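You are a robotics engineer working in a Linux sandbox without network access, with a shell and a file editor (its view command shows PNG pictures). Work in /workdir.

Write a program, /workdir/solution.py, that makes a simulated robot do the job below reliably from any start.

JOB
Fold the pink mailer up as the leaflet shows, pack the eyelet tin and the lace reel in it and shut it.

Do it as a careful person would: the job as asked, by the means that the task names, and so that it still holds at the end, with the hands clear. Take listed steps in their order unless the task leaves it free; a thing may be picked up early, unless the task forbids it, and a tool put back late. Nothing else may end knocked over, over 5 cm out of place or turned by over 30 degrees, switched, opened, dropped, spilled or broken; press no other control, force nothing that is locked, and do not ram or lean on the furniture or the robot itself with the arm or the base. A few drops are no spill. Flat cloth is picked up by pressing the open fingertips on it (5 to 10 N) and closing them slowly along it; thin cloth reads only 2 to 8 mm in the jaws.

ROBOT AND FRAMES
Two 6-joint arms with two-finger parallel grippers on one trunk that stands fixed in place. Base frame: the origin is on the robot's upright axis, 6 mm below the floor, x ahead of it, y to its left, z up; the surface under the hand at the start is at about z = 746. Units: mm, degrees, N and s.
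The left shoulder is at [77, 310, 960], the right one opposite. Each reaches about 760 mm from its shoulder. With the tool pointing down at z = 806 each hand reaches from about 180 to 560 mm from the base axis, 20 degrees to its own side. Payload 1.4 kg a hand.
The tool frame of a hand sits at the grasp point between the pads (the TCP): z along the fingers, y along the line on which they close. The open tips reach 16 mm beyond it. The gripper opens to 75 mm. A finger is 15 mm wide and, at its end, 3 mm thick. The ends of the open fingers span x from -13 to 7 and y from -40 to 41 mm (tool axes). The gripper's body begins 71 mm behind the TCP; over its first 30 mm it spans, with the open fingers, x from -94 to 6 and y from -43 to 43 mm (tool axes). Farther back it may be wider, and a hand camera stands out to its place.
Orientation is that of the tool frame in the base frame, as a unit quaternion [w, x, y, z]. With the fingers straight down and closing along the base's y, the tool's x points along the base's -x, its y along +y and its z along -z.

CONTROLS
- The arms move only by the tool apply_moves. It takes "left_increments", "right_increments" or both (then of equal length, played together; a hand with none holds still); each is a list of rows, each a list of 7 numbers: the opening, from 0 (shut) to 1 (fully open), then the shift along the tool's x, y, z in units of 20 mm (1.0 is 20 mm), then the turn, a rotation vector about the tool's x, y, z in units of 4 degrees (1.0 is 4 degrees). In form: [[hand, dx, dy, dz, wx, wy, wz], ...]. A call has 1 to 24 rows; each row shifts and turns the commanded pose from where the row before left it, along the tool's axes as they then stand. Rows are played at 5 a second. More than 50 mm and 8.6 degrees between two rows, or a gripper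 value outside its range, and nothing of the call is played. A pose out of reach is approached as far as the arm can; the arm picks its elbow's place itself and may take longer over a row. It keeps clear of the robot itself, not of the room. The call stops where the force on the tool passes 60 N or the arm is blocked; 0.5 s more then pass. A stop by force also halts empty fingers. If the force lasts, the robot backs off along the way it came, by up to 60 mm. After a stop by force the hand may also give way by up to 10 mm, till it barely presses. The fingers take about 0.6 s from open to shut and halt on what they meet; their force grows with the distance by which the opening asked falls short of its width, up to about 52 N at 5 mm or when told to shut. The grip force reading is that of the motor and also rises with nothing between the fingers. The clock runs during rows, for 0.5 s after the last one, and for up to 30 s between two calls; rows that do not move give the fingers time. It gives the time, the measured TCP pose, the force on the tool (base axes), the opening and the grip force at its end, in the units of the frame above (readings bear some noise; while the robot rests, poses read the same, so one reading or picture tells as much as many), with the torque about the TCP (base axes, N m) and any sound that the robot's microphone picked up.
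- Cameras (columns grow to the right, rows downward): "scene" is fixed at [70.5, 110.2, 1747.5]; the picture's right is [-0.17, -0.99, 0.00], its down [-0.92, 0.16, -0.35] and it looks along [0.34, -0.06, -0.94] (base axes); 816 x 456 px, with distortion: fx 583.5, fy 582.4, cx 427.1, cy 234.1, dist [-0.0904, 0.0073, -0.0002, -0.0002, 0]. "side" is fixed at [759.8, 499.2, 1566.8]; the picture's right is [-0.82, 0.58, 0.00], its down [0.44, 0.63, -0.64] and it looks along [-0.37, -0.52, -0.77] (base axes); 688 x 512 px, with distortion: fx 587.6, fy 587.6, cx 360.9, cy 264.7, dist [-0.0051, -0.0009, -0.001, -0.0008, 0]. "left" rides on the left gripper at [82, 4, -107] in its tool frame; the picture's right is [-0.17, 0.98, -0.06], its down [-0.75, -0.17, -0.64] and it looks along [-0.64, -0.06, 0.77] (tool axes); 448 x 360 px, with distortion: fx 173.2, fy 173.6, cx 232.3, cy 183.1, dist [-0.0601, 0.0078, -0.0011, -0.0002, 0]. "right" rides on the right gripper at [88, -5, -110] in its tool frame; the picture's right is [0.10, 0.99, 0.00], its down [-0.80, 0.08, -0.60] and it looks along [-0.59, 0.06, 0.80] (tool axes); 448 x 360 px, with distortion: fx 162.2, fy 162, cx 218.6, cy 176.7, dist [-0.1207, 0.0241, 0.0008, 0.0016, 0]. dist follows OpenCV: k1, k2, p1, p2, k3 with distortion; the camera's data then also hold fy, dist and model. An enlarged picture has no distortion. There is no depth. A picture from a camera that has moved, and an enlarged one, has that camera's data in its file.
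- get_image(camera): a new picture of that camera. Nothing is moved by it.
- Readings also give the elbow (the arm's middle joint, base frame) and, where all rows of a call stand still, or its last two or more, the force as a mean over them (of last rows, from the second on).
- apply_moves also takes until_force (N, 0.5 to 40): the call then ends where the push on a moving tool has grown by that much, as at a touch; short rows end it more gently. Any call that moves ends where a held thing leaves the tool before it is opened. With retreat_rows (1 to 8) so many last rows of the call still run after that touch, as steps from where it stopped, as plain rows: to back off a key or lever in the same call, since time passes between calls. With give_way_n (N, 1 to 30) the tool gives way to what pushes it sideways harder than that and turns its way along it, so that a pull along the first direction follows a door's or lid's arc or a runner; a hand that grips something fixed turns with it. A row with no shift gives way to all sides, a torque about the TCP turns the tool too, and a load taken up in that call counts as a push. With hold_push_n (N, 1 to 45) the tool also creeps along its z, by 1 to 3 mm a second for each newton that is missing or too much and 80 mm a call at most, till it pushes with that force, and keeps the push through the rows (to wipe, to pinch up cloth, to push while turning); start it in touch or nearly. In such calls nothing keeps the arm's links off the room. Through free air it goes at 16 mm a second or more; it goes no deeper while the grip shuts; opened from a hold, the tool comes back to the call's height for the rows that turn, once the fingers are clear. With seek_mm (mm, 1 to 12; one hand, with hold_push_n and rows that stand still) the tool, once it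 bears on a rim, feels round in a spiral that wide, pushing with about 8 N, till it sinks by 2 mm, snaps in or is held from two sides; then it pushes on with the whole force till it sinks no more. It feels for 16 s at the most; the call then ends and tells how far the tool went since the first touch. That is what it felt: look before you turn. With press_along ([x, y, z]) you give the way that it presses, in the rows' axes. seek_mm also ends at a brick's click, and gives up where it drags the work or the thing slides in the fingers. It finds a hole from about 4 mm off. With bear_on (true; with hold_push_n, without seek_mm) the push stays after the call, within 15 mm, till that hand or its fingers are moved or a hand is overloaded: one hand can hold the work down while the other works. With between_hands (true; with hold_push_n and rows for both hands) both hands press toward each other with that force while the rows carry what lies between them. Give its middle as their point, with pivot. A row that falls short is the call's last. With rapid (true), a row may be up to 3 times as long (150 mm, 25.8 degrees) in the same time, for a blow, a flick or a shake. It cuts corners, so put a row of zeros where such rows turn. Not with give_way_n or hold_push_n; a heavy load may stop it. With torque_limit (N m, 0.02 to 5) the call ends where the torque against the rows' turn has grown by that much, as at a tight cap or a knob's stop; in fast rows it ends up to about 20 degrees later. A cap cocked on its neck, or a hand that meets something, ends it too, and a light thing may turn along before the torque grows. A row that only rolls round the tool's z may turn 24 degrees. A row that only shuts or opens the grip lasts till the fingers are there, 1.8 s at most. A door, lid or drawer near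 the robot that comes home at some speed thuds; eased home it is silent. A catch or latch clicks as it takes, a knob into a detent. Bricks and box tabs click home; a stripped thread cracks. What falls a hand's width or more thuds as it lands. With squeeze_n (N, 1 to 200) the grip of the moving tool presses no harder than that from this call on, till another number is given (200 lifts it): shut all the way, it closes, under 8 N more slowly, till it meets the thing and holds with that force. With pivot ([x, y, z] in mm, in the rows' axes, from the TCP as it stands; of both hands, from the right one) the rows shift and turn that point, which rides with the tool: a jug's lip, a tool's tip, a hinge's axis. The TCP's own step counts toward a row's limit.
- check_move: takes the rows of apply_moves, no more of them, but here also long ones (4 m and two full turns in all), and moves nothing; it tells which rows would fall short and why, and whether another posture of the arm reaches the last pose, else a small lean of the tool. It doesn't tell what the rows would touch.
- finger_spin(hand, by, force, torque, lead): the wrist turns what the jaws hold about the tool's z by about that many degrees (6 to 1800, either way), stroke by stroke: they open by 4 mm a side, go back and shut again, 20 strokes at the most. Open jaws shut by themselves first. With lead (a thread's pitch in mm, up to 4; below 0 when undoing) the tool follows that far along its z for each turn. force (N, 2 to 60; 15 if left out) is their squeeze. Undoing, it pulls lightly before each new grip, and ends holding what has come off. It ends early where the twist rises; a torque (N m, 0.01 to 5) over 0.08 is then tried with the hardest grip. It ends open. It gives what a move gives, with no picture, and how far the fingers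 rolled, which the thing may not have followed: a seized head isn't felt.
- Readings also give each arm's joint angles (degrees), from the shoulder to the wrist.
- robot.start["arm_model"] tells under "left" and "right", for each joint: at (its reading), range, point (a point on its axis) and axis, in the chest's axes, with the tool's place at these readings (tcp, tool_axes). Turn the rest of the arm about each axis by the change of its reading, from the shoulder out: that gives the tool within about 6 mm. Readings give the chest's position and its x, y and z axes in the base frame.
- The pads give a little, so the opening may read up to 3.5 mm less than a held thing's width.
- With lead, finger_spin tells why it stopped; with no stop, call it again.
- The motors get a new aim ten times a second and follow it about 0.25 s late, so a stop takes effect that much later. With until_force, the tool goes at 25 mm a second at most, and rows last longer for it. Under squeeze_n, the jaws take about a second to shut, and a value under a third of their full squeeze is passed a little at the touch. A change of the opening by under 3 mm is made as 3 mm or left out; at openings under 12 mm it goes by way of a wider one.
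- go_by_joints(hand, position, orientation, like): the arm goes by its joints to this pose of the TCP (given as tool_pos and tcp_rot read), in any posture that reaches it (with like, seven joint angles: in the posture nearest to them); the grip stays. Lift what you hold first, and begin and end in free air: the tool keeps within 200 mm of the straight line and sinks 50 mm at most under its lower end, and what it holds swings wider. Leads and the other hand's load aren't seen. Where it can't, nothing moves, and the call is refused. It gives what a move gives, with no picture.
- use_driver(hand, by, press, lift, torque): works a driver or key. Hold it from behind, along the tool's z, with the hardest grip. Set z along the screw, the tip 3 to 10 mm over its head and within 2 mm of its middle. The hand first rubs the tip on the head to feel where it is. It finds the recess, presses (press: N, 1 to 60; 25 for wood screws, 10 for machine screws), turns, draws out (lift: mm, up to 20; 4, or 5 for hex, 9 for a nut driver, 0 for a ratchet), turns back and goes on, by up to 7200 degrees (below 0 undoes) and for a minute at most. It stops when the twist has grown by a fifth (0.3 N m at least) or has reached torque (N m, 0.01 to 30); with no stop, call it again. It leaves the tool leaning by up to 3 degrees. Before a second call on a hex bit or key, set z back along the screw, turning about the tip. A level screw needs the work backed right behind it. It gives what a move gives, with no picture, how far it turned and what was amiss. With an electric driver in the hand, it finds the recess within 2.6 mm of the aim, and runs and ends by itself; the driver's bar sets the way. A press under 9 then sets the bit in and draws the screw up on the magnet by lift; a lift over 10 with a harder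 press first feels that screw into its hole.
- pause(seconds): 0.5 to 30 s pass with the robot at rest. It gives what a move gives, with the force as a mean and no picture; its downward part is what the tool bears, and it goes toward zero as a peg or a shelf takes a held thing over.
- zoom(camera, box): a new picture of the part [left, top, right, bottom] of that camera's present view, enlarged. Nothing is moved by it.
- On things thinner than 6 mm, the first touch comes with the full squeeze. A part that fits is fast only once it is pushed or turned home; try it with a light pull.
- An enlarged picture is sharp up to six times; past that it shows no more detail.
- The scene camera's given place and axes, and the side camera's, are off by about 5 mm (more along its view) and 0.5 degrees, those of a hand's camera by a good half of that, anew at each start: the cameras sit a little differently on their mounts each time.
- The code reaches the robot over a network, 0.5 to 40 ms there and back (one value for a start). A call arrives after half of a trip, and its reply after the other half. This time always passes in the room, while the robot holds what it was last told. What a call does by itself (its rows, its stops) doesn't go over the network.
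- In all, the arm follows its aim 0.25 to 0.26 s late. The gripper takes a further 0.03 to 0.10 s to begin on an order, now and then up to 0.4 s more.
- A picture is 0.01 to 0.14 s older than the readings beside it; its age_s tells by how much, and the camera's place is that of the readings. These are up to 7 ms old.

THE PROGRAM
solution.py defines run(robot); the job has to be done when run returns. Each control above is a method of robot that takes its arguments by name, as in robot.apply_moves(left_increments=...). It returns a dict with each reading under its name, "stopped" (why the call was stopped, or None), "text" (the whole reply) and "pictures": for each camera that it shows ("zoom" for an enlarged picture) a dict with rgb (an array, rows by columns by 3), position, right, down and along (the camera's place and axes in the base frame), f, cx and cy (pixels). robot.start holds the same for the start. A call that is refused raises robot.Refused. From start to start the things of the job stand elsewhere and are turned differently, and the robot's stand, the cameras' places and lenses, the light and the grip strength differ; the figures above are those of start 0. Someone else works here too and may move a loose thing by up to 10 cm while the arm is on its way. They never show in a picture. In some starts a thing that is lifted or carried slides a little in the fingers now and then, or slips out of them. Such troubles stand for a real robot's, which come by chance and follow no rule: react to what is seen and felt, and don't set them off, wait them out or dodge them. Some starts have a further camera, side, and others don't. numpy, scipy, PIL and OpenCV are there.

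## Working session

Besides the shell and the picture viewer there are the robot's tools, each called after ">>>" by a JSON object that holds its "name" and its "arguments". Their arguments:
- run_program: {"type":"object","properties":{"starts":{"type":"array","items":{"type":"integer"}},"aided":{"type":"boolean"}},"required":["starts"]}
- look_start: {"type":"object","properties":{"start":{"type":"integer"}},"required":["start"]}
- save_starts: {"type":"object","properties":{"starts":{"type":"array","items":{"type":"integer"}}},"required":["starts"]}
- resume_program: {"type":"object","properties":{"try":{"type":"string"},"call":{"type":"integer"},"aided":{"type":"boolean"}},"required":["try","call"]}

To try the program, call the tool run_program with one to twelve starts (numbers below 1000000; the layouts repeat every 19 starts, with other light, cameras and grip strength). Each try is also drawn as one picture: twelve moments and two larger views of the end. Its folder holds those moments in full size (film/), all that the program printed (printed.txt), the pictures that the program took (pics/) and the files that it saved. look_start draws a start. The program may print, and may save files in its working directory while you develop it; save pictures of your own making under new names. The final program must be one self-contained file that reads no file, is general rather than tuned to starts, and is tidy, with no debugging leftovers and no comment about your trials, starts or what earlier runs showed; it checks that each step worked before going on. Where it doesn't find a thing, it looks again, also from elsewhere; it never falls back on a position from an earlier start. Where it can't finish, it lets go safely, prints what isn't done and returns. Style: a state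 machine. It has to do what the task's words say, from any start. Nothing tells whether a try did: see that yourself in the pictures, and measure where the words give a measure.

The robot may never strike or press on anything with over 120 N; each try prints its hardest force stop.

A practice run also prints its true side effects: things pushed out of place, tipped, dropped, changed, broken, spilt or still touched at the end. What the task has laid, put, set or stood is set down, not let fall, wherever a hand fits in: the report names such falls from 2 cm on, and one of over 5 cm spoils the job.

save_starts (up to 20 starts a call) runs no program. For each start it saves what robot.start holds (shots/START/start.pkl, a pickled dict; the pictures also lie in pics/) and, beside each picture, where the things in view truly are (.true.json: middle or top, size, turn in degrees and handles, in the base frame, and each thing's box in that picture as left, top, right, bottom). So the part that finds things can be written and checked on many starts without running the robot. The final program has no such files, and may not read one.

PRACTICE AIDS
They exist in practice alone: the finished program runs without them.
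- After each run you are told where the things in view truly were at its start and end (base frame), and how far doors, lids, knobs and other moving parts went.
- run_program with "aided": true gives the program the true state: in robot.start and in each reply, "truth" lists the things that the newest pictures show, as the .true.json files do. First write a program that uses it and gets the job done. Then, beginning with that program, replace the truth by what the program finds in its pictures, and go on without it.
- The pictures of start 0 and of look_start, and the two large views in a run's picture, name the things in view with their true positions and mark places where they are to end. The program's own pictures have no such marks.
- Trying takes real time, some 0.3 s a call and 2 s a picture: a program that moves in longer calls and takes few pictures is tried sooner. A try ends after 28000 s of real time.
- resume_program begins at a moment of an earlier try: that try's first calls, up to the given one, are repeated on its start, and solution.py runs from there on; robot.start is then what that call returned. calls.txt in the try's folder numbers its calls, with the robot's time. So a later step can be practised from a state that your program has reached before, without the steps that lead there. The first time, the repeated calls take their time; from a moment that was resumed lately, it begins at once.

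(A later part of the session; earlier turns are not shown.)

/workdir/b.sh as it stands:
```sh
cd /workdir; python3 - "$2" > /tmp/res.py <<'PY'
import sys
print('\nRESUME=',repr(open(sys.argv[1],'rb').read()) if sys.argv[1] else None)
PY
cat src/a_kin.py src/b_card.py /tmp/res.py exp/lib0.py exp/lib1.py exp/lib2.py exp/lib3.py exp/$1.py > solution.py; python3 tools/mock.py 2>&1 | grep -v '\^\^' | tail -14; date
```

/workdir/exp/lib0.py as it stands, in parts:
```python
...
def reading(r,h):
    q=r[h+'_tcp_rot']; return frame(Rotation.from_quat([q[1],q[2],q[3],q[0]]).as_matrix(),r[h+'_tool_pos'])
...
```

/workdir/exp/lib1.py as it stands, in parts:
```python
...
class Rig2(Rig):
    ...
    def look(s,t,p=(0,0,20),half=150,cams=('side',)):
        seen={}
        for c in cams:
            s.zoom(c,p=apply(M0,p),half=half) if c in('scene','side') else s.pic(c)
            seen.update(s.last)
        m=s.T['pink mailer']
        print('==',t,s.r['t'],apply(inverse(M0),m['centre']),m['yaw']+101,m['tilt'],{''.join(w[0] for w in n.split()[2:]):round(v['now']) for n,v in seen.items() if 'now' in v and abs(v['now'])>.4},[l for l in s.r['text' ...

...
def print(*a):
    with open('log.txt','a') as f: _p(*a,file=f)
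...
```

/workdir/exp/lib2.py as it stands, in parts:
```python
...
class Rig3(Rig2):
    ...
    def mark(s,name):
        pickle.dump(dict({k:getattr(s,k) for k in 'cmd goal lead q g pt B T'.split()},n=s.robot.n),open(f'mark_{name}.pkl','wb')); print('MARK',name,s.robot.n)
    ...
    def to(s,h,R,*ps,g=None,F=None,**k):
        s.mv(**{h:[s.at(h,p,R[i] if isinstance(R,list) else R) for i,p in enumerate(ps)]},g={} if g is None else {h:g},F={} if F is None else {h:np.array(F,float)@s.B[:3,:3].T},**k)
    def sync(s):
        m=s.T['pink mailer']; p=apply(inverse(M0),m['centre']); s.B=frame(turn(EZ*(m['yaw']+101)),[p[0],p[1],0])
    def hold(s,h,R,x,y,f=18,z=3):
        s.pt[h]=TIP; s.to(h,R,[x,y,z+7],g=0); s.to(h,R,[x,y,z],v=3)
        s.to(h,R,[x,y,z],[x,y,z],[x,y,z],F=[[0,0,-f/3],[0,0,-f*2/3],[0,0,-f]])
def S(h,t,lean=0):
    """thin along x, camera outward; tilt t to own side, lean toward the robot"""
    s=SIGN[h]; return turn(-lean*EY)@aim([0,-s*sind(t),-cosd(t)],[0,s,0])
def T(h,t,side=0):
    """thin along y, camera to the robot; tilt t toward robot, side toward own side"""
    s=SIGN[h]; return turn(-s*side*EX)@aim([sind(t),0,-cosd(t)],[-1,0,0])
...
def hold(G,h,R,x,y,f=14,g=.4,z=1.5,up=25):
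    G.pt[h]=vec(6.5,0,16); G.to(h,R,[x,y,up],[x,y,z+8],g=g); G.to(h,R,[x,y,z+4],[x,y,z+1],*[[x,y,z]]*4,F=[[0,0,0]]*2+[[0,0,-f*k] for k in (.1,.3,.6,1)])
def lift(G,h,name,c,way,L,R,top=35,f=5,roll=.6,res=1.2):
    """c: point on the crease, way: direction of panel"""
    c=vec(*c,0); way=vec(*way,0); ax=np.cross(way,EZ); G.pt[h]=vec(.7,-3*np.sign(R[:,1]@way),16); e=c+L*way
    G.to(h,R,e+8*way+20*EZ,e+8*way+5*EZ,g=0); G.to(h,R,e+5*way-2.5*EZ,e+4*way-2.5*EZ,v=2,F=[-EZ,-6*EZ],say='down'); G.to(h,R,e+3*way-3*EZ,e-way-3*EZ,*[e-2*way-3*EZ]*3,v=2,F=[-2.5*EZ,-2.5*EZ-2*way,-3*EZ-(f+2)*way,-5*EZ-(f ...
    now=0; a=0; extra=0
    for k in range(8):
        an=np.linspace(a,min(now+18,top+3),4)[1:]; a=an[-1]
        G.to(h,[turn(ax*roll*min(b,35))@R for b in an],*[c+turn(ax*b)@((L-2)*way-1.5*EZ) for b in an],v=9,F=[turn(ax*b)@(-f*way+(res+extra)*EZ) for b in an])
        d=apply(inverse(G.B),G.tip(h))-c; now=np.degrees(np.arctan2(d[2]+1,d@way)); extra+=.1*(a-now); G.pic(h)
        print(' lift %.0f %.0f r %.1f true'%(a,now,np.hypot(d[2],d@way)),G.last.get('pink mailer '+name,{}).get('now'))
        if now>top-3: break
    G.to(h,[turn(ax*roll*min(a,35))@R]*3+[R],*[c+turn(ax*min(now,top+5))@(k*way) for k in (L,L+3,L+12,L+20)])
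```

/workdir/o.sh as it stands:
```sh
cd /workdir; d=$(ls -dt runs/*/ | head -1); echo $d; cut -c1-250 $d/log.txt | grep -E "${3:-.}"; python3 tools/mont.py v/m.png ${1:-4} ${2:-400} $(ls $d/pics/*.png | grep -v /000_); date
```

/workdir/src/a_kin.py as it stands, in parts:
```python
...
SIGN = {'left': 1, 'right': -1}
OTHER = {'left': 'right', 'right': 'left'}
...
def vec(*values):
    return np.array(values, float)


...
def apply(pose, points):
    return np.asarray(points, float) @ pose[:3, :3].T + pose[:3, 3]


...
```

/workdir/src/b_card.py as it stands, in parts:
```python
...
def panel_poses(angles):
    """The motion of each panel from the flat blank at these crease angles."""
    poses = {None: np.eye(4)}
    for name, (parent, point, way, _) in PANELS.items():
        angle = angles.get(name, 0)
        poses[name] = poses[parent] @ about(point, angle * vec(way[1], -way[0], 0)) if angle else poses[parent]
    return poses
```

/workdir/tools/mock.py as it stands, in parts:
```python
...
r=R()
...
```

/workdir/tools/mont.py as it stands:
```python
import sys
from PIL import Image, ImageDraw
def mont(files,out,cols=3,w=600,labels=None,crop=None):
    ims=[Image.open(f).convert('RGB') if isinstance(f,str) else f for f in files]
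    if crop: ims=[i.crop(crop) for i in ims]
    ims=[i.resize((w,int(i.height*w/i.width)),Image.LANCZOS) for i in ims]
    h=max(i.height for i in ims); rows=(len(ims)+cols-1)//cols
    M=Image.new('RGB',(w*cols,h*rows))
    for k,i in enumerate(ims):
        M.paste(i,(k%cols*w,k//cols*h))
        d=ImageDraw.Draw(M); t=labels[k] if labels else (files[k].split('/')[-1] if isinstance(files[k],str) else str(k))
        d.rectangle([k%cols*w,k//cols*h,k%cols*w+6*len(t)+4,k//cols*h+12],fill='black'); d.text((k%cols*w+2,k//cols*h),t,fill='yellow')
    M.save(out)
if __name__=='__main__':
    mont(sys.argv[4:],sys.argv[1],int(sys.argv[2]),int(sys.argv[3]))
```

```bash
cd /workdir && sh o.sh 5 340; d=$(ls -dt runs/*/ | head -1); python3 tools/mont.py v/m.png 3 500 $(ls $d/pics/*zoom.png | tail -3)
```

```text
runs/029_start0/
== held 79.6 [ 2.2 -0.6  0. ] 0.0 0 {'rbe': 102, 'lbe': 102} 
pinch r goal [ 87. -75.  31.] tip [ 85.1 -74.8  29.9] F [-1.  -0.2 -1.1] w 12.2
up r goal [ 56.5 -75.   48.5] tip [ 61.  -82.4  42.5] F [ 8.1  2.9 -4.6] w 2.6
== up 85.3 [-3.2 -4.7  0. ] -4.0 0 {'rbe': 91, 'fw': 1, 'bw': 20, 'lbe': 102} 
TEXT ["right hand out of reach, approached as far as the arm can: row 7 (row 7: the arm would meet the robot's body; short by 7.0 mm and 3.0 degrees)"]
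up r goal [ 26.6 -75.   43.6] tip [ 40.7 -84.5  45.8] F [ 5.3 -0.5 -1.6] w 3.2
== up 87.3 [-12.8  -7.6   0. ] -11.0 0 {'rbe': 89, 'fw': 1, 'bw': 36, 'lbe': 102} 
MARK up 69
== rel 94.3 [-12.8  -7.6   0. ] -11.0 0 {'rbe': 89, 'fw': 1, 'bw': 11, 'lbe': 102} 
drag l goal [-32.   25.    1.5] tip [-24.7  30.2  -0.6] F [-3.6 -1.9 11.9] w 30.1
== dragged 100.1 [44.9 36.2  0. ] -4.0 0 {'fw': 1, 'lbe': 102, 'bw': 13, 'rbe': 89} 
== rel 102.0 [44.1 35.1  0. ] -3.0 0 {'fw': 1, 'lbe': 102, 'bw': 13, 'rbe': 89} 
MARK dragged 82
== held 106.0 [44.1 35.1  0. ] -3.0 0 {'lbe': 102, 'bw': 13, 'fw': 1} 
down r goal [-114.5  -25.    -2.5] tip [-113.   -27.5   -1.7] F [-3.4 -5.8  5.2] w 0.0
push r goal [-108.5  -25.    -3. ] tip [-86.2 -32.7  -1.7] F [-1.9 -1.1  1.2] w 0.0
 lift 18 48 r 31.8 true 0.8
== lifted 118.9 [62.8 38.7  0. ] 3.0 0 {'fw': 1, 'lbe': 102, 'bw': 13} 
engage r goal [-109.3  -25.    12.4] tip [-87.2 -22.5  22.3] F [-2.3 -4.   1. ] w 0.0
upright r goal [-52.6 -25.   60.4] tip [-37.  -22.7  65.2] F [-3.1 -4.3  0.3] w 0.0
over r goal [  0.2 -25.    6.7] tip [  5.7 -25.9  -0.2] F [-3.7 -3.3  4.2] w 0.0
== over 134.0 [62.8 38.7  0. ] 3.0 0 {'bw': 13, 'fw': 1, 'rbe': 89, 'lbe': 102} 
== done 136.8 [62.8 38.7  0. ] 3.0 0 {'lbe': 102, 'fw': 1, 'rbe': 89} 
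MARK front 104
== held 143.7 [61.8 38.5  0. ] 3.0 0 {'lbe': 102, 'fw': 1, 'bw': 14} 
sweep0 r goal [ -64.6 -107.1   20. ] tip [ -57.8 -105.7   24.2] F [-0.6 -1.7  2.9] w 57.3
sweep90 r goal [-14.  -85.5  20. ] tip [ -8.1 -85.9  21. ] F [-2.7 -2.   0.7] w 57.3
== 90 148.5 [61.8 38.5  0. ] 3.0 0 {'lbe': 102, 'fw': 1, 'bw': 14, 'rbe': 89} 
sweep150 r goal [-24.1 -49.   20. ] tip [-18.1 -49.7  21.8] F [-0.2 -2.3  1.5] w 57.3
== 150 149.9 [61.8 38.5  0. ] 3.0 0 {'lbe': 102, 'fw': 1, 'bw': 14, 'rbe': 89} 
pinch r goal [-47. -38.  20.] tip [-39.9 -37.9  21.8] F [ 2.   2.7 -0.5] w 0.0
== pinch 160.9 [61.8 38.5  0. ] 3.0 0 {'fw': 1, 'lbe': 102, 'bw': 14, 'rbe': 89} 
== swept 165.8 [61.8 38.5  0. ] 3.0 0 {'lbe': 102, 'fw': 1, 'bw': 14, 'rbe': 89} 
== done 165.8 [61.8 38.5  0. ] 3.0 0 {'lbe': 102, 'fw': 1, 'bw': 14, 'rbe': 89} 
MARK fear 129
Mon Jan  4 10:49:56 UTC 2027
```

View /workdir/v/m.png

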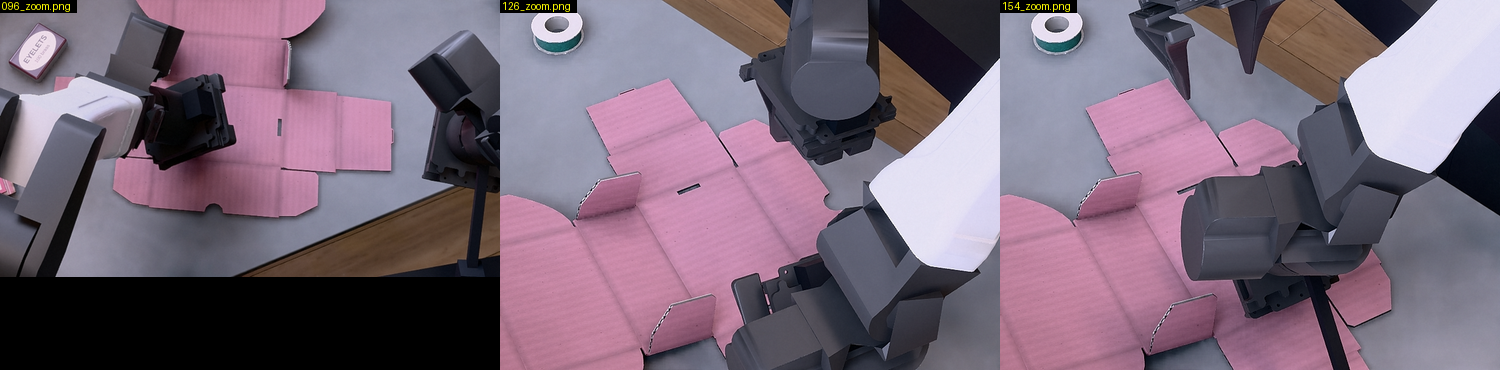

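```bash
cd /workdir
cat >> exp/lib3.py <<'E'
def wallpt(s,a1,a2,d,off=1.5,x=0):
    side='left' if s>0 else 'right'
    return apply(panel_poses({side+' outer':a1,side+' top':a2,side+' inner':a2})[side+' inner'],[x,s*(146.2+d),-off])
def roll(G,h,x=-5,t=20,hh=9):
    s=SIGN[h]; L=lambda t:G.look(t,(0,s*90,40),110,(h,OTHER[h]))
    w=74; G.pt[h]=vec(.7,-s*(w/2+3+hh*.135),16-hh); R=T(h,0,10); e=wallpt(s,0,5,59.3,x=x)
    G.to(h,R,e+[0,s*14,12],g=w/75); G.to(h,R,e+[0,s*12,0],e+[0,s*5,0],e,e,v=3,F=[[0,0,0]]*2+[[0,-s*2,0],[0,-s*3,0]],say='engage'); L('engage')
    K=[(5,10),(12,17),(22,24),(32,29)]
    G.to(h,R,*[wallpt(s,*k,58,x=x) for k in K],v=9,F=[0,-s*3,1],say='up'); L('up')
    G.pt[h]=vec(3,-s*(w/2+2),16)
    for K in ([(45,33,48),(58,37,46),(70,41,44)],[(80,45,43),(88,50,42)]):
        G.to(h,T(h,t,15),*[wallpt(s,*k,2.5,x=x) for k in K],v=9,F=[0,-s*3,-2],say='over'); L('over')
    for a2,w,side in ((57,68,12),(63,58,8),(69,44,4),(75,34,0)):
        G.pt[h]=vec(3,-s*(w/2+1),16); G.to(h,T(h,t,side),wallpt(s,90,a2,42,2.5,x=x),g=w/75,v=4,F=[0,0,-4],say='down'); L('down')
    G.pt[h]=vec(3,0,16)
    for w in (26,18): G.to(h,T(h,t),[x,s*(79.7-w/2),18],g=w/75,v=3,say='close')
    G.to(h,T(h,t),[x,s*74.7,18],g=0,hold=5,opts=dict(squeeze_n=20),say='pinch'); print(G.r['text'][-300:]); L('pinch')
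    G.to(h,T(h,t),[x,s*74.7,18],g=.5,hold=3); L('open'); G.to(h,T(h,t),[x,s*74.7,90]); L('gone')
E
cat > exp/e16.py <<'E'
def run(robot):
    G=Rig3(robot); l,r='left','right'
    def L(t,c=('left','right')): G.look(t,(20,-50,30),160,c); G.sync()
    G.cmd[r]=reading(G.r,r); q=Rotation.from_matrix(G.cmd[r][:3,:3]).as_quat()
    if hasattr(robot,'finger_spin'): G.robot.go_by_joints(hand=r,position=list(G.cmd[r][:3,3]),orientation=[q[3],*q[:3]])
    RL=S(l,40); hold(G,l,RL,-5,55,f=14,g=.6); L('held')
    G.to(r,T(r,0),[-20,-215,60],g=0); lift(G,r,'right inner wall',(-20,-142.7),(0,-1),62.8,T(r,0),top=45); L('lifted'); G.mark('lifted')
    roll(G,r,x=-15); L('done',('side','scene'))
E
sh b.sh e16 runs/029_start0/mark_dragged.pkl | tail -3
```

```text
    assert S.joints_for(h,s.T[h])[1]>0,(h,S.joints_for(h,s.T[h]))
AssertionError: ('right', (array([ 13.7,  79.3, 163.2, -96.2,  81.8,  43.8]), np.float64(-8.226446717334284)))
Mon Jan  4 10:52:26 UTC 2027
```

>>> {"name": "resume_program", "arguments": {"try": "029_start0", "call": 82, "aided": true}}

```text
start 0: the program ran to its end; ended at 143 s after 56 calls; force stops 0; side effects: mailer is still touched; picture: runs/030_start0/film.png
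truly, at the start (base frame, mm): pink mailer middle [334.0, -16.0, 748.0], turned -101.0 degrees; eyelet tin middle [511.0, 215.0, 754.0], turned -42.0 degrees; pink mailer inside top [338.0, -17.0, 749.0], turned -101.0 degrees; lace reel middle [435.0, -224.0, 755.0], turned 5.0 degrees; spacer strip middle [227.0, 436.0, 759.0], turned 12.0 degrees; board rest middle [239.0, 494.0, 752.0], turned -6.0 degrees; spacer strip middle [240.0, 534.0, 759.0], turned -12.0 degrees; spacer strip middle [237.0, 389.0, 759.0], turned 12.0 degrees; pink mailer right inner wall middle [301.0, -189.0, 748.0], turned to -0.0 degrees (shut 90.0, open 0.0); pink mailer right wall top middle [307.0, -157.0, 748.0], turned to -0.0 degrees (shut 90.0, open 0.0); spacer strip middle [178.0, 485.0, 755.0], turned -26.0 degrees; pink mailer right back ear middle [393.0, -126.0, 748.0], turned to 0.0 degrees (shut 90.0, open 0.0); pink mailer right outer wall middle [314.0, -124.0, 748.0], turned to -0.0 degrees (shut 90.0, open 0.0); book back board middle [359.0, 513.0, 769.0], turned -78.0 degrees; spacer strip middle [197.0, 577.0, 756.0], turned 12.0 degrees; pink mailer right lid wing middle [472.0, -134.0, 748.0], turned to 0.0 degrees (shut 90.0, open 0.0)
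truly, at the end (base frame, mm): pink mailer middle [385.0, 11.0, 748.0], turned -104.0 degrees; eyelet tin middle [511.0, 215.0, 754.0], turned -42.0 degrees; pink mailer inside top [389.0, 10.0, 749.0], turned -104.0 degrees; lace reel middle [387.0, -301.0, 755.0], turned 7.0 degrees; pink mailer left outer wall middle [412.0, 117.0, 748.0], turned to 0.0 degrees (shut 90.0, open 0.0); pink mailer left back ear middle [473.0, 61.0, 775.0], turned to 102.3 degrees (shut 90.0, open 0.0); pink mailer left front ear middle [334.0, 124.0, 748.0], turned to 0.0 degrees (shut 90.0, open 0.0); pink mailer left wall top middle [421.0, 149.0, 748.0], turned to -0.0 degrees (shut 90.0, open 0.0); pink mailer front wall middle [309.0, 31.0, 748.0], turned to 0.6 degrees (shut 90.0, open 0.0); pink mailer back wall middle [462.0, -9.0, 755.0], turned to 13.2 degrees (shut 90.0, open 0.0); pink mailer right outer wall middle [358.0, -94.0, 748.0], turned to 0.0 degrees (shut 90.0, open 0.0); pink mailer left inner wall middle [429.0, 181.0, 748.0], turned to -0.0 degrees (shut 90.0, open 0.0); pink mailer right back ear middle [437.0, -80.0, 775.0], turned to 89.4 degrees (shut 90.0, open 0.0); pink mailer right front ear middle [286.0, -63.0, 748.0], turned to 0.0 degrees (shut 90.0, open 0.0); pink mailer right wall top middle [350.0, -127.0, 748.0], turned to 4.4 degrees (shut 90.0, open 0.0); pink mailer right inner wall middle [341.0, -159.0, 750.0], turned to -0.6 degrees (shut 90.0, open 0.0)
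truly, parts that move: pink mailer right inner wall turns from 90 (shut) to 0 (open) degrees: -0 at the start, -0.6 to 14.9 on the way, -0.6 at the end; pink mailer right wall top turns from 90 (shut) to 0 (open) degrees: -0 at the start, -0 to 21.2 on the way, 4.4 at the end; pink mailer right back ear turns from 90 (shut) to 0 (open) degrees: 0 at the start, 0 to 102.3 on the way, 89.4 at the end; pink mailer right outer wall turns from 90 (shut) to 0 (open) degrees: -0 at the start, -0 to 4.3 on the way, 0 at the end; pink mailer right lid wing turns from 90 (shut) to 0 (open) degrees: 0 at the start, 0 to 0 on the way, 0 at the end; pink mailer left outer wall turns from 90 (shut) to 0 (open) degrees: 0 at the start, 0 to 0.1 on the way, 0 at the end; pink mailer left back ear turns from 90 (shut) to 0 (open) degrees: 102.4 at the start, 102.3 to 102.4 on the way, 102.3 at the end; pink mailer left front ear turns from 90 (shut) to 0 (open) degrees: 0 at the start, 0 to 0 on the way, 0 at the end
```

```bash
cd /workdir && sh o.sh 5 340; d=$(ls -dt runs/*/ | head -1); python3 tools/mont.py v/m.png 5 320 $(ls $d/pics/*right.png | tail -12) $(ls $d/pics/*zoom.png | tail -2)
```

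```text
runs/030_start0/
== held 105.9 [44.1 35.1  0. ] -3.0 0 {'lbe': 102, 'fw': 1, 'bw': 13, 'rbe': 89} 
down r goal [ -20.  -209.5   -2.5] tip [ -23.2 -213.8   -2. ] F [-2.1 -2.3  7.9] w 0.0
push r goal [ -20.  -203.5   -3. ] tip [ -20.5 -202.    -1.5] F [-3.6 -7.   2.3] w 0.0
 lift 18 19 r 59.0 true 6.9
 lift 37 35 r 60.5 true 12.7
 lift 48 44 r 60.5 true 14.9
== lifted 118.0 [44.9 36.2  0. ] -3.0 0 {'riw': -1, 'lbe': 102, 'fw': 1, 'rwt': 4, 'bw': 13, 'rbe': 89} 
MARK lifted 100
engage r goal [ -15.  -204.8    9.4] tip [ -12.7 -215.6   17.1] F [-0.6 -7.  12.3] w 74.2
== engage 122.2 [44.9 36.2  0. ] -3.0 0 {'lbe': 102, 'riw': -1, 'fw': 1, 'bw': 13, 'rwt': 4, 'rbe': 89} 
up r goal [ -15.  -134.8   96.4] tip [  -8.9 -119.6  105. ] F [-2.2 -2.5  0.8] w 73.9
== up 125.9 [44.9 36.2  0. ] -3.0 0 {'lbe': 102, 'fw': 1, 'riw': -1, 'rwt': 4, 'bw': 13, 'rbe': 89} 
over r goal [-15.  -58.9  86.7] tip [-15.1 -51.1  90. ] F [-1.1 -2.4  1.1] w 73.9
== over 128.8 [44.9 36.2  0. ] -3.0 0 {'lbe': 102, 'fw': 1, 'bw': 13, 'rwt': 4, 'rbe': 89, 'riw': -1} 
over r goal [-15.  -33.2  62.3] tip [-15.  -25.2  65.3] F [-1.6 -2.9  0.8] w 73.9
== over 130.4 [44.9 36.2  0. ] -3.0 0 {'lbe': 102, 'fw': 1, 'rbe': 89, 'rwt': 4, 'bw': 13, 'riw': -1} 
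down r goal [-15.  -32.9  50. ] tip [-23.3 -52.2  34.7] F [-1.3 -2.4  1.1] w 67.8
== down 131.9 [44.9 36.2  0. ] -3.0 0 {'rwt': 4, 'lbe': 102, 'fw': 1, 'riw': -1, 'rbe': 89, 'bw': 13} 
down r goal [-15.  -36.5  41.5] tip [-23.4 -54.2  28.7] F [-2.2 -2.6  0.1] w 58.9
== down 132.9 [44.9 36.2  0. ] -3.0 0 {'rwt': 4, 'lbe': 102, 'fw': 1, 'rbe': 89, 'riw': -1, 'bw': 13} 
down r goal [-15.  -41.7  34. ] tip [-21.9 -57.6  22.7] F [-0.7  0.3  0.4] w 44.2
== down 134.1 [44.9 36.2  0. ] -3.0 0 {'rwt': 4, 'lbe': 102, 'fw': 1, 'rbe': 89, 'bw': 13, 'riw': -1} 
down r goal [-15.  -48.3  27.7] tip [-21.9 -61.7  17.3] F [-2.9 -4.8  1.2] w 34.9
== down 135.2 [44.9 36.2  0. ] -3.0 0 {'rwt': 4, 'lbe': 102, 'rbe': 89, 'fw': 1, 'bw': 13, 'riw': -1} 
close r goal [-15.  -66.7  18. ] tip [-13.4 -67.2  19.2] F [0.3 0.2 1.7] w 26.6
close r goal [-15.  -70.7  18. ] tip [-16.6 -70.7  16. ] F [ 2.6  4.2 -0.6] w 17.9
pinch r goal [-15.  -74.7  18. ] tip [-16.6 -75.4  17.2] F [ 0.7  1.8 -0.5] w 0.0
 0.0
right_finger_force: 29.6
right_joint angles: [41.8, 29.9, 0.0, 113.3, 22.9, 103.0, 53.7]
right_elbow: [172.9, -199.1, 1189.1]
right joints allow a turn about the tool's z of: [60.0, -180.0]
chest position: [-0.2, 0.0, 960.1]
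chest axes: [[1.0, 0.0, 0.0002], [0.0, 1.0, 0.0], [-0.0002, 0.0, 1.0]]
== pinch 139.3 [44.9 36.2  0. ] -3.0 0 {'rwt': 4, 'lbe': 102, 'rbe': 89, 'fw': 1, 'bw': 13, 'riw': -1} 
== open 141.4 [44.9 36.2  0. ] -3.0 0 {'rwt': 4, 'lbe': 102, 'rbe': 89, 'fw': 1, 'bw': 13, 'riw': -1} 
== gone 142.8 [44.9 36.2  0. ] -3.0 0 {'lbe': 102, 'fw': 1, 'bw': 13, 'rbe': 89, 'rwt': 4, 'riw': -1} 
== done 142.8 [44.9 36.2  0. ] -3.0 0 {'lbe': 102, 'fw': 1, 'bw': 13, 'rbe': 89, 'rwt': 4, 'riw': -1} 
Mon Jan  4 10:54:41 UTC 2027
```

View /workdir/v/m.png

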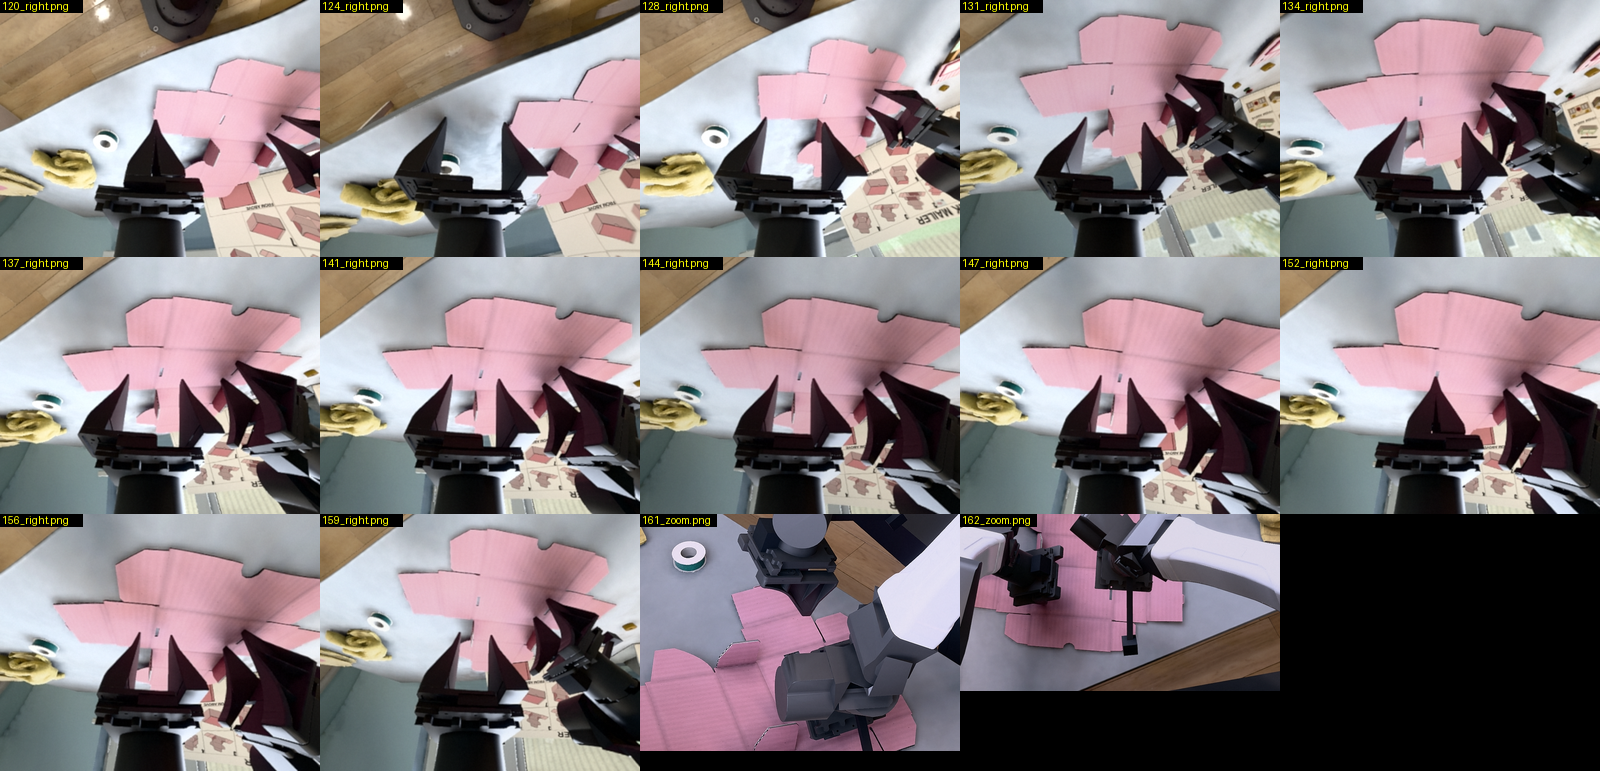

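```bash
cd /workdir && python3 - <<'E'
t=open('exp/lib3.py').read()
t=t.replace("R=T(h,0,10); e=wallpt(s,0,5,59.3,x=x)","R=T(h,0,0); e=wallpt(s,0,7,59.3,x=x)").replace("K=[(5,10),(12,17),(22,24),(32,29)]","K=[(3,12),(10,20),(20,27),(32,31)]").replace("hh=9","hh=12")
t=t.replace("""    G.pt[h]=vec(3,-s*(w/2+2),16)
    for K""","""    if G.T.get('pink mailer right outer wall',{'now':99})['now']<5 and G.r['t']>0: raise Exception('lost')
    G.pt[h]=vec(3,-s*(w/2+2),16)
    for K""")
open('exp/lib3.py','w').write(t)
t=open('exp/lib2.py').read()
t=t.replace("min(b,35)","min(b,55)").replace("min(a,35)","min(a,55)")
open('exp/lib2.py','w').write(t)
E
cat > exp/e16.py <<'E'
def run(robot):
    G=Rig3(robot); l,r='left','right'
    def L(t,c=('left','right')): G.look(t,(20,-50,30),160,c); G.sync()
    G.to(r,T(r,0),[-20,-215,60],g=0); lift(G,r,'right inner wall',(-20,-142.7),(0,-1),62.8,T(r,0),top=68,f=6,res=.8); L('lifted'); G.mark('lifted')
    roll(G,r,x=-15); L('done',('side','scene'))
E
sh b.sh e16 runs/030_start0/mark_lifted.pkl | tail -3
```

```text
WARN {'block right': 0} ["G.to(h,T(h,t),[x,s*74.7,18],g=.5,hold=3); L('open'); G.to(h,T(h,t),[x,"]
mock ok 21
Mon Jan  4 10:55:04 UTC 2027
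```

>>> {"name": "resume_program", "arguments": {"try": "030_start0", "call": 100, "aided": true}}

```text
start 0: the program ran to its end; ended at 157 s after 53 calls; force stops 0; side effects: mailer is still touched; picture: runs/031_start0/film.png
truly, at the start (base frame, mm): pink mailer middle [334.0, -16.0, 748.0], turned -101.0 degrees; eyelet tin middle [511.0, 215.0, 754.0], turned -42.0 degrees; pink mailer inside top [338.0, -17.0, 749.0], turned -101.0 degrees; lace reel middle [435.0, -224.0, 755.0], turned 5.0 degrees; spacer strip middle [227.0, 436.0, 759.0], turned 12.0 degrees; board rest middle [239.0, 494.0, 752.0], turned -6.0 degrees; spacer strip middle [240.0, 534.0, 759.0], turned -12.0 degrees; spacer strip middle [237.0, 389.0, 759.0], turned 12.0 degrees; pink mailer right inner wall middle [301.0, -189.0, 748.0], turned to -0.0 degrees (shut 90.0, open 0.0); pink mailer right wall top middle [307.0, -157.0, 748.0], turned to -0.0 degrees (shut 90.0, open 0.0); spacer strip middle [178.0, 485.0, 755.0], turned -26.0 degrees; pink mailer right back ear middle [393.0, -126.0, 748.0], turned to 0.0 degrees (shut 90.0, open 0.0); pink mailer right outer wall middle [314.0, -124.0, 748.0], turned to -0.0 degrees (shut 90.0, open 0.0); book back board middle [359.0, 513.0, 769.0], turned -78.0 degrees; spacer strip middle [197.0, 577.0, 756.0], turned 12.0 degrees; pink mailer right lid wing middle [472.0, -134.0, 748.0], turned to 0.0 degrees (shut 90.0, open 0.0)
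truly, at the end (base frame, mm): pink mailer middle [387.0, 13.0, 748.0], turned -104.0 degrees; eyelet tin middle [511.0, 215.0, 754.0], turned -42.0 degrees; pink mailer inside top [391.0, 12.0, 749.0], turned -104.0 degrees; lace reel middle [387.0, -301.0, 755.0], turned 7.0 degrees; pink mailer right inner wall middle [366.0, -71.0, 819.0], turned to 78.7 degrees (shut 90.0, open 0.0); pink mailer left outer wall middle [414.0, 119.0, 748.0], turned to 0.0 degrees (shut 90.0, open 0.0); pink mailer right wall top middle [359.0, -96.0, 803.0], turned to 17.7 degrees (shut 90.0, open 0.0); pink mailer left back ear middle [475.0, 64.0, 775.0], turned to 102.3 degrees (shut 90.0, open 0.0); pink mailer left front ear middle [335.0, 126.0, 748.0], turned to 0.0 degrees (shut 90.0, open 0.0); pink mailer right outer wall middle [364.0, -79.0, 774.0], turned to 57.2 degrees (shut 90.0, open 0.0); pink mailer left wall top middle [422.0, 152.0, 748.0], turned to -0.0 degrees (shut 90.0, open 0.0); pink mailer front wall middle [310.0, 33.0, 748.0], turned to 0.6 degrees (shut 90.0, open 0.0); pink mailer back wall middle [463.0, -6.0, 755.0], turned to 12.7 degrees (shut 90.0, open 0.0); pink mailer left inner wall middle [430.0, 184.0, 748.0], turned to -0.0 degrees (shut 90.0, open 0.0); pink mailer right back ear middle [438.0, -79.0, 775.0], turned to 85.4 degrees (shut 90.0, open 0.0); pink mailer right front ear middle [288.0, -61.0, 748.0], turned to 0.0 degrees (shut 90.0, open 0.0)
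truly, parts that move: pink mailer right inner wall turns from 90 (shut) to 0 (open) degrees: -0 at the start, -0.6 to 141.2 on the way, 78.7 at the end; pink mailer right wall top turns from 90 (shut) to 0 (open) degrees: -0 at the start, -0 to 37.8 on the way, 17.7 at the end; pink mailer right back ear turns from 90 (shut) to 0 (open) degrees: 0 at the start, 0 to 109.5 on the way, 85.4 at the end; pink mailer right outer wall turns from 90 (shut) to 0 (open) degrees: -0 at the start, -0 to 109.2 on the way, 57.2 at the end; pink mailer right lid wing turns from 90 (shut) to 0 (open) degrees: 0 at the start, 0 to 0 on the way, 0 at the end; pink mailer front wall turns from 90 (shut) to 0 (open) degrees: 0.7 at the start, 0.6 to 0.7 on the way, 0.6 at the end; pink mailer left front ear turns from 90 (shut) to 0 (open) degrees: 0 at the start, 0 to 0 on the way, 0 at the end; pink mailer left outer wall turns from 90 (shut) to 0 (open) degrees: 0 at the start, 0 to 0.1 on the way, 0 at the end
```

```bash
cd /workdir && sh o.sh 5 340 | sed "s/'lbe': 102,*//;s/'fw': 1,*//;s/'bw': 13,*//;s/'rbe': 89,*//"; d=$(ls -dt runs/*/ | head -1); python3 tools/mont.py v/m.png 5 320 $(ls $d/pics/*right.png | tail -12) $(ls $d/pics/*zoom.png | tail -2)
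```

```text
runs/031_start0/
down r goal [ -20.  -209.5   -2.5] tip [ -21.6 -214.5   -2.1] F [-1.9 -2.4  5. ] w 0.0
push r goal [ -20.  -203.5   -3. ] tip [ -19.9 -205.    -1.6] F [-3.4 -7.9  3.3] w 0.0
 lift 18 18 r 59.7 true 7.7
 lift 36 35 r 59.4 true 14.8
 lift 53 51 r 59.5 true 28.1
 lift 69 67 r 58.7 true 44.7
== lifted 131.3 [46.5 38.6  0. ] -3.0 0 { 'riw': 17,  'rwt': 7,  } 
MARK lifted 115
engage r goal [ -15.  -204.    13.7] tip [ -13.8 -203.8   15.5] F [-0.9 -4.5  1.7] w 73.3
== engage 135.9 [46.5 38.6  0. ] -3.0 0 {'riw': 17,    'rwt': 8, } 
up r goal [ -15.  -130.6   96.5] tip [ -12.9 -119.   102.5] F [-3.6 -3.8 -0.2] w 73.6
== up 139.4 [46.5 38.6  0. ] -3.0 0 {'riw': 36, 'rwt': 21,   'row': 43,  } 
over r goal [-15.  -58.9  86.7] tip [-13.6 -47.6  92.7] F [-2.8 -2.6 -0.4] w 73.9
== over 142.2 [46.5 38.6  0. ] -3.0 0 {'rwt': 21, 'riw': 37, 'row': 87,    } 
over r goal [-15.  -33.2  62.3] tip [-14.8 -14.2  74.1] F [-2.4 -2.8  2.2] w 73.9
== over 143.9 [46.5 38.6  0. ] -3.0 0 {'rwt': 21, 'riw': 37, 'row': 109,   'rbe': 110, } 
down r goal [-15.  -32.9  50. ] tip [-14.3 -33.6  47.7] F [-0.5 -1.9  1.7] w 68.2
== down 145.4 [46.5 38.6  0. ] -3.0 0 {'rwt': 37, 'row': 104, 'riw': 76,  'rbe': 104,  } 
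down r goal [-15.  -36.5  41.5] tip [-14.3 -36.7  39.7] F [-2.5 -2.4  3. ] w 59.5
== down 146.4 [46.5 38.6  0. ] -3.0 0 {'rwt': 38, 'row': 107, 'riw': 89,  'rbe': 107,  } 
down r goal [-15.  -41.7  34. ] tip [-17.4 -45.1  28.9] F [-1.9 -5.2  2.4] w 48.0
== down 147.4 [46.5 38.6  0. ] -3.0 0 {'riw': 108, 'row': 89, 'rwt': 36,  'rbe': 102,  } 
down r goal [-15.  -48.3  27.7] tip [-18.5 -53.5  21.8] F [-2.2 -5.4  1.7] w 36.2
== down 148.5 [46.5 38.6  0. ] -3.0 0 {'riw': 122, 'row': 82, 'rwt': 35,  'rbe': 92,  } 
close r goal [-15.  -66.7  18. ] tip [-16.9 -67.1  20.8] F [0.4 0.4 2.7] w 25.0
close r goal [-15.  -70.7  18. ] tip [-16.3 -71.6  18.6] F [ 1.2  3.1 -0.4] w 17.3
pinch r goal [-15.  -74.7  18. ] tip [-16.2 -74.7  18.3] F [1.6 1.6 0.8] w 9.9
 9.9
right_finger_force: 18.0
right_joint angles: [41.9, 30.3, 0.0, 112.3, 23.4, 103.0, 53.8]
right_elbow: [174.0, -197.0, 1188.0]
right joints allow a turn about the tool's z of: [60.0, -180.0]
chest position: [-0.2, 0.0, 960.1]
chest axes: [[1.0, 0.0, 0.0002], [0.0, 1.0, 0.0], [-0.0002, 0.0, 1.0]]
== pinch 152.6 [46.5 38.6  0. ] -3.0 0 {'riw': 141, 'row': 90, 'rwt': 34,  'rbe': 90,  } 
== open 155.6 [46.5 38.6  0. ] -3.0 0 {'riw': 133, 'row': 77, 'rwt': 25,  'rbe': 86,  } 
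== gone 157.0 [46.5 38.6  0. ] -3.0 0 {'riw': 79, 'rwt': 18,  'row': 57,   'rbe': 85} 
== done 157.0 [46.5 38.6  0. ] -3.0 0 {'riw': 79, 'rwt': 18,  'row': 57,   'rbe': 85} 
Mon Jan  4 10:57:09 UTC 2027
```

View /workdir/v/m.png

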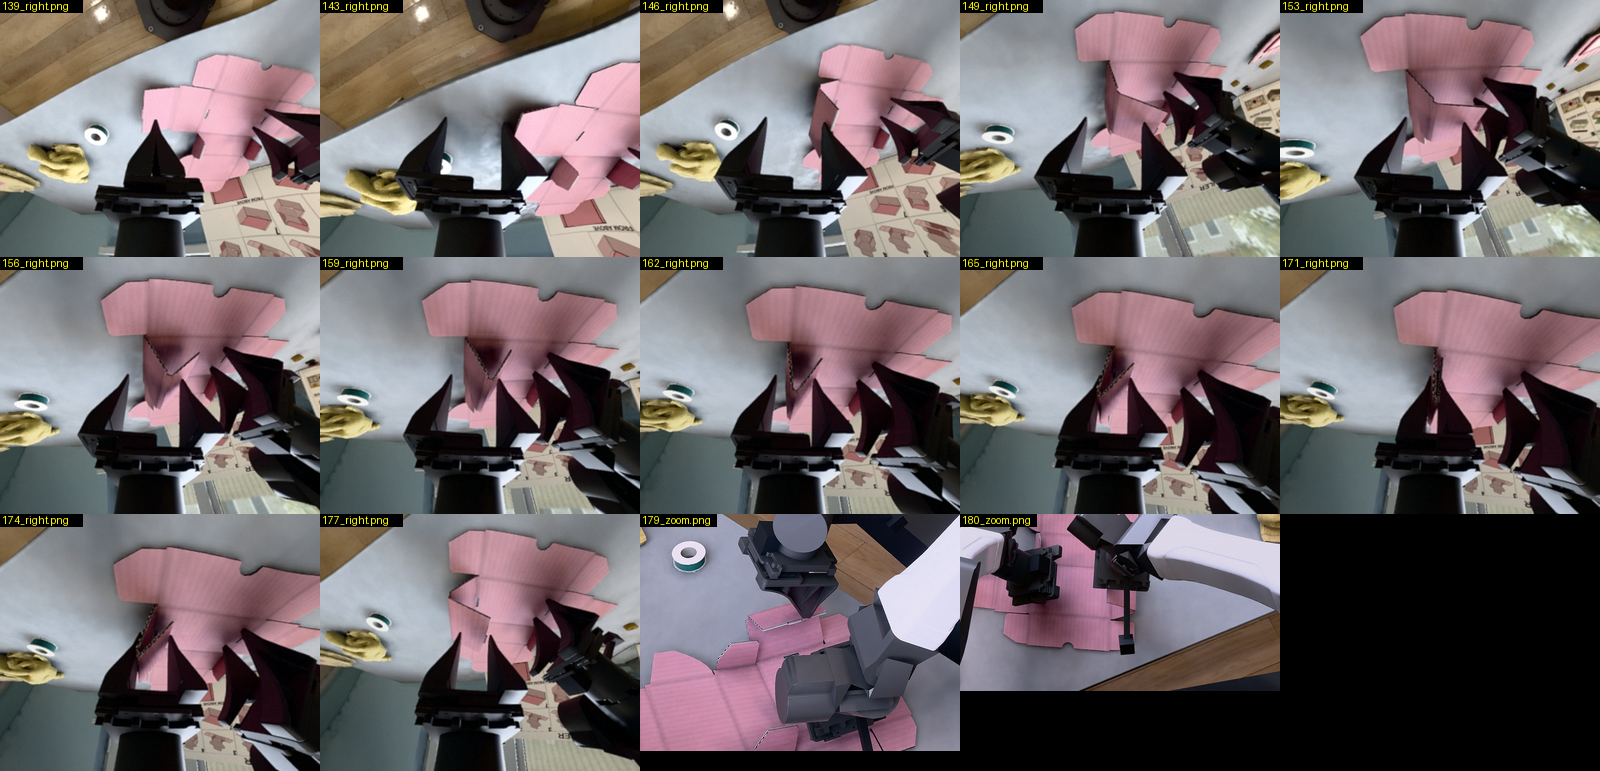

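```bash
cd /workdir
python3 - <<'E'
t=open('exp/lib3.py').read()
a=t.index("    K=[(3,12)"); 
t=t[:a]+'''    K=[(3,12),(10,20),(20,27),(32,31)]
    G.to(h,R,*[wallpt(s,*k,58,x=x) for k in K],v=9,F=[[0,-s*3,1]]*2+[[0,-s*2,.5],[0,-s,0]])
    G.pt[h]=vec(3,-s*(w/2+2),16)
    G.to(h,T(h,t,15),*[wallpt(s,*k,2.5,x=x) for k in [(45,33,48),(58,37,46),(70,41,40),(80,45,30),(88,50,25)]],v=9,F=[0,-s*.5,-.5],say='over'); L('over')
    for a2,w,side,d in ((57,58,12,25),(63,50,8,28),(69,40,4,31),(75,30,0,34)):
        G.pt[h]=vec(3,-s*(w/2+1),16); G.to(h,T(h,t,side),wallpt(s,90,a2,d,2.5,x=x),g=w/75,v=4,F=[0,0,-2],say='down'); L('down')
    G.pt[h]=vec(3,0,16)
    for w in (22,16): G.to(h,T(h,t),[x,s*(79.7-w/2),26],g=w/75,v=3,say='close')
    G.to(h,T(h,t),[x,s*74.7,26],g=0,hold=5,opts=dict(squeeze_n=8),say='pinch'); L('pinch'); G.mark('pinch')
    for f in (6,12,18): G.to(h,T(h,t),*[[x,s*74.7,26-f/2]]*2,F=[0,0,-f],say='press'); L('press')
    G.to(h,T(h,t),[x,s*74.7,18],g=.5,hold=3); L('open'); G.to(h,T(h,t),[x,s*74.7,90]); L('gone')
'''
open('exp/lib3.py','w').write(t)
E
cat > exp/e16.py <<'E'
def run(robot):
    G=Rig3(robot); l,r='left','right'
    def L(t,c=('left','right')): G.look(t,(40,-30,30),100,c); G.sync()
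    roll(G,r,x=-10); G.to(r,T(r,20),[0,-220,120]); L('done',('side','scene'))
E
sh b.sh e16 runs/031_start0/mark_lifted.pkl | tail -3
```

```text
mock ok 17
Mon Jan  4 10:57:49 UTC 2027
```

>>> {"name": "resume_program", "arguments": {"try": "031_start0", "call": 115, "aided": true}}

```text
start 0: the program ran to its end; ended at 161 s after 43 calls; force stops 0; side effects: mailer is still touched; picture: runs/032_start0/film.png
truly, at the start (base frame, mm): pink mailer middle [334.0, -16.0, 748.0], turned -101.0 degrees; eyelet tin middle [511.0, 215.0, 754.0], turned -42.0 degrees; pink mailer inside top [338.0, -17.0, 749.0], turned -101.0 degrees; lace reel middle [435.0, -224.0, 755.0], turned 5.0 degrees; spacer strip middle [227.0, 436.0, 759.0], turned 12.0 degrees; board rest middle [239.0, 494.0, 752.0], turned -6.0 degrees; spacer strip middle [240.0, 534.0, 759.0], turned -12.0 degrees; spacer strip middle [237.0, 389.0, 759.0], turned 12.0 degrees; pink mailer right inner wall middle [301.0, -189.0, 748.0], turned to -0.0 degrees (shut 90.0, open 0.0); pink mailer right wall top middle [307.0, -157.0, 748.0], turned to -0.0 degrees (shut 90.0, open 0.0); spacer strip middle [178.0, 485.0, 755.0], turned -26.0 degrees; pink mailer right back ear middle [393.0, -126.0, 748.0], turned to 0.0 degrees (shut 90.0, open 0.0); pink mailer right outer wall middle [314.0, -124.0, 748.0], turned to -0.0 degrees (shut 90.0, open 0.0); book back board middle [359.0, 513.0, 769.0], turned -78.0 degrees; spacer strip middle [197.0, 577.0, 756.0], turned 12.0 degrees; pink mailer right lid wing middle [472.0, -134.0, 748.0], turned to 0.0 degrees (shut 90.0, open 0.0)
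truly, at the end (base frame, mm): pink mailer middle [386.0, 12.0, 748.0], turned -104.0 degrees; eyelet tin middle [511.0, 215.0, 754.0], turned -42.0 degrees; pink mailer inside top [390.0, 11.0, 749.0], turned -104.0 degrees; lace reel middle [387.0, -301.0, 755.0], turned 7.0 degrees; pink mailer left outer wall middle [413.0, 118.0, 748.0], turned to 0.1 degrees (shut 90.0, open 0.0); pink mailer left back ear middle [474.0, 62.0, 775.0], turned to 102.3 degrees (shut 90.0, open 0.0); pink mailer left front ear middle [335.0, 125.0, 748.0], turned to 0.0 degrees (shut 90.0, open 0.0); pink mailer left wall top middle [422.0, 151.0, 748.0], turned to -0.0 degrees (shut 90.0, open 0.0); pink mailer front wall middle [310.0, 32.0, 748.0], turned to 0.6 degrees (shut 90.0, open 0.0); pink mailer back wall middle [463.0, -7.0, 755.0], turned to 13.1 degrees (shut 90.0, open 0.0); pink mailer left inner wall middle [430.0, 182.0, 748.0], turned to -0.0 degrees (shut 90.0, open 0.0); pink mailer right wall top middle [357.0, -103.0, 798.0], turned to 22.8 degrees (shut 90.0, open 0.0); pink mailer right inner wall middle [364.0, -77.0, 812.0], turned to 84.7 degrees (shut 90.0, open 0.0); pink mailer right outer wall middle [362.0, -83.0, 771.0], turned to 50.0 degrees (shut 90.0, open 0.0); pink mailer right back ear middle [437.0, -81.0, 775.0], turned to 82.5 degrees (shut 90.0, open 0.0); pink mailer left lid wing middle [558.0, 60.0, 772.0], turned to 0.0 degrees (shut 90.0, open 0.0)
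truly, parts that move: pink mailer right inner wall turns from 90 (shut) to 0 (open) degrees: -0 at the start, -0.6 to 148.1 on the way, 84.7 at the end; pink mailer right wall top turns from 90 (shut) to 0 (open) degrees: -0 at the start, -0 to 49.7 on the way, 22.8 at the end; pink mailer right back ear turns from 90 (shut) to 0 (open) degrees: 0 at the start, 0 to 90.3 on the way, 82.5 at the end; pink mailer right outer wall turns from 90 (shut) to 0 (open) degrees: -0 at the start, -0 to 90.2 on the way, 50 at the end; pink mailer right lid wing turns from 90 (shut) to 0 (open) degrees: 0 at the start, 0 to 0 on the way, 0 at the end; pink mailer left outer wall turns from 90 (shut) to 0 (open) degrees: 0 at the start, 0 to 0.1 on the way, 0.1 at the end; pink mailer left back ear turns from 90 (shut) to 0 (open) degrees: 102.3 at the start, 102.3 to 102.3 on the way, 102.3 at the end; pink mailer left front ear turns from 90 (shut) to 0 (open) degrees: 0 at the start, 0 to 0 on the way, 0 at the end
```

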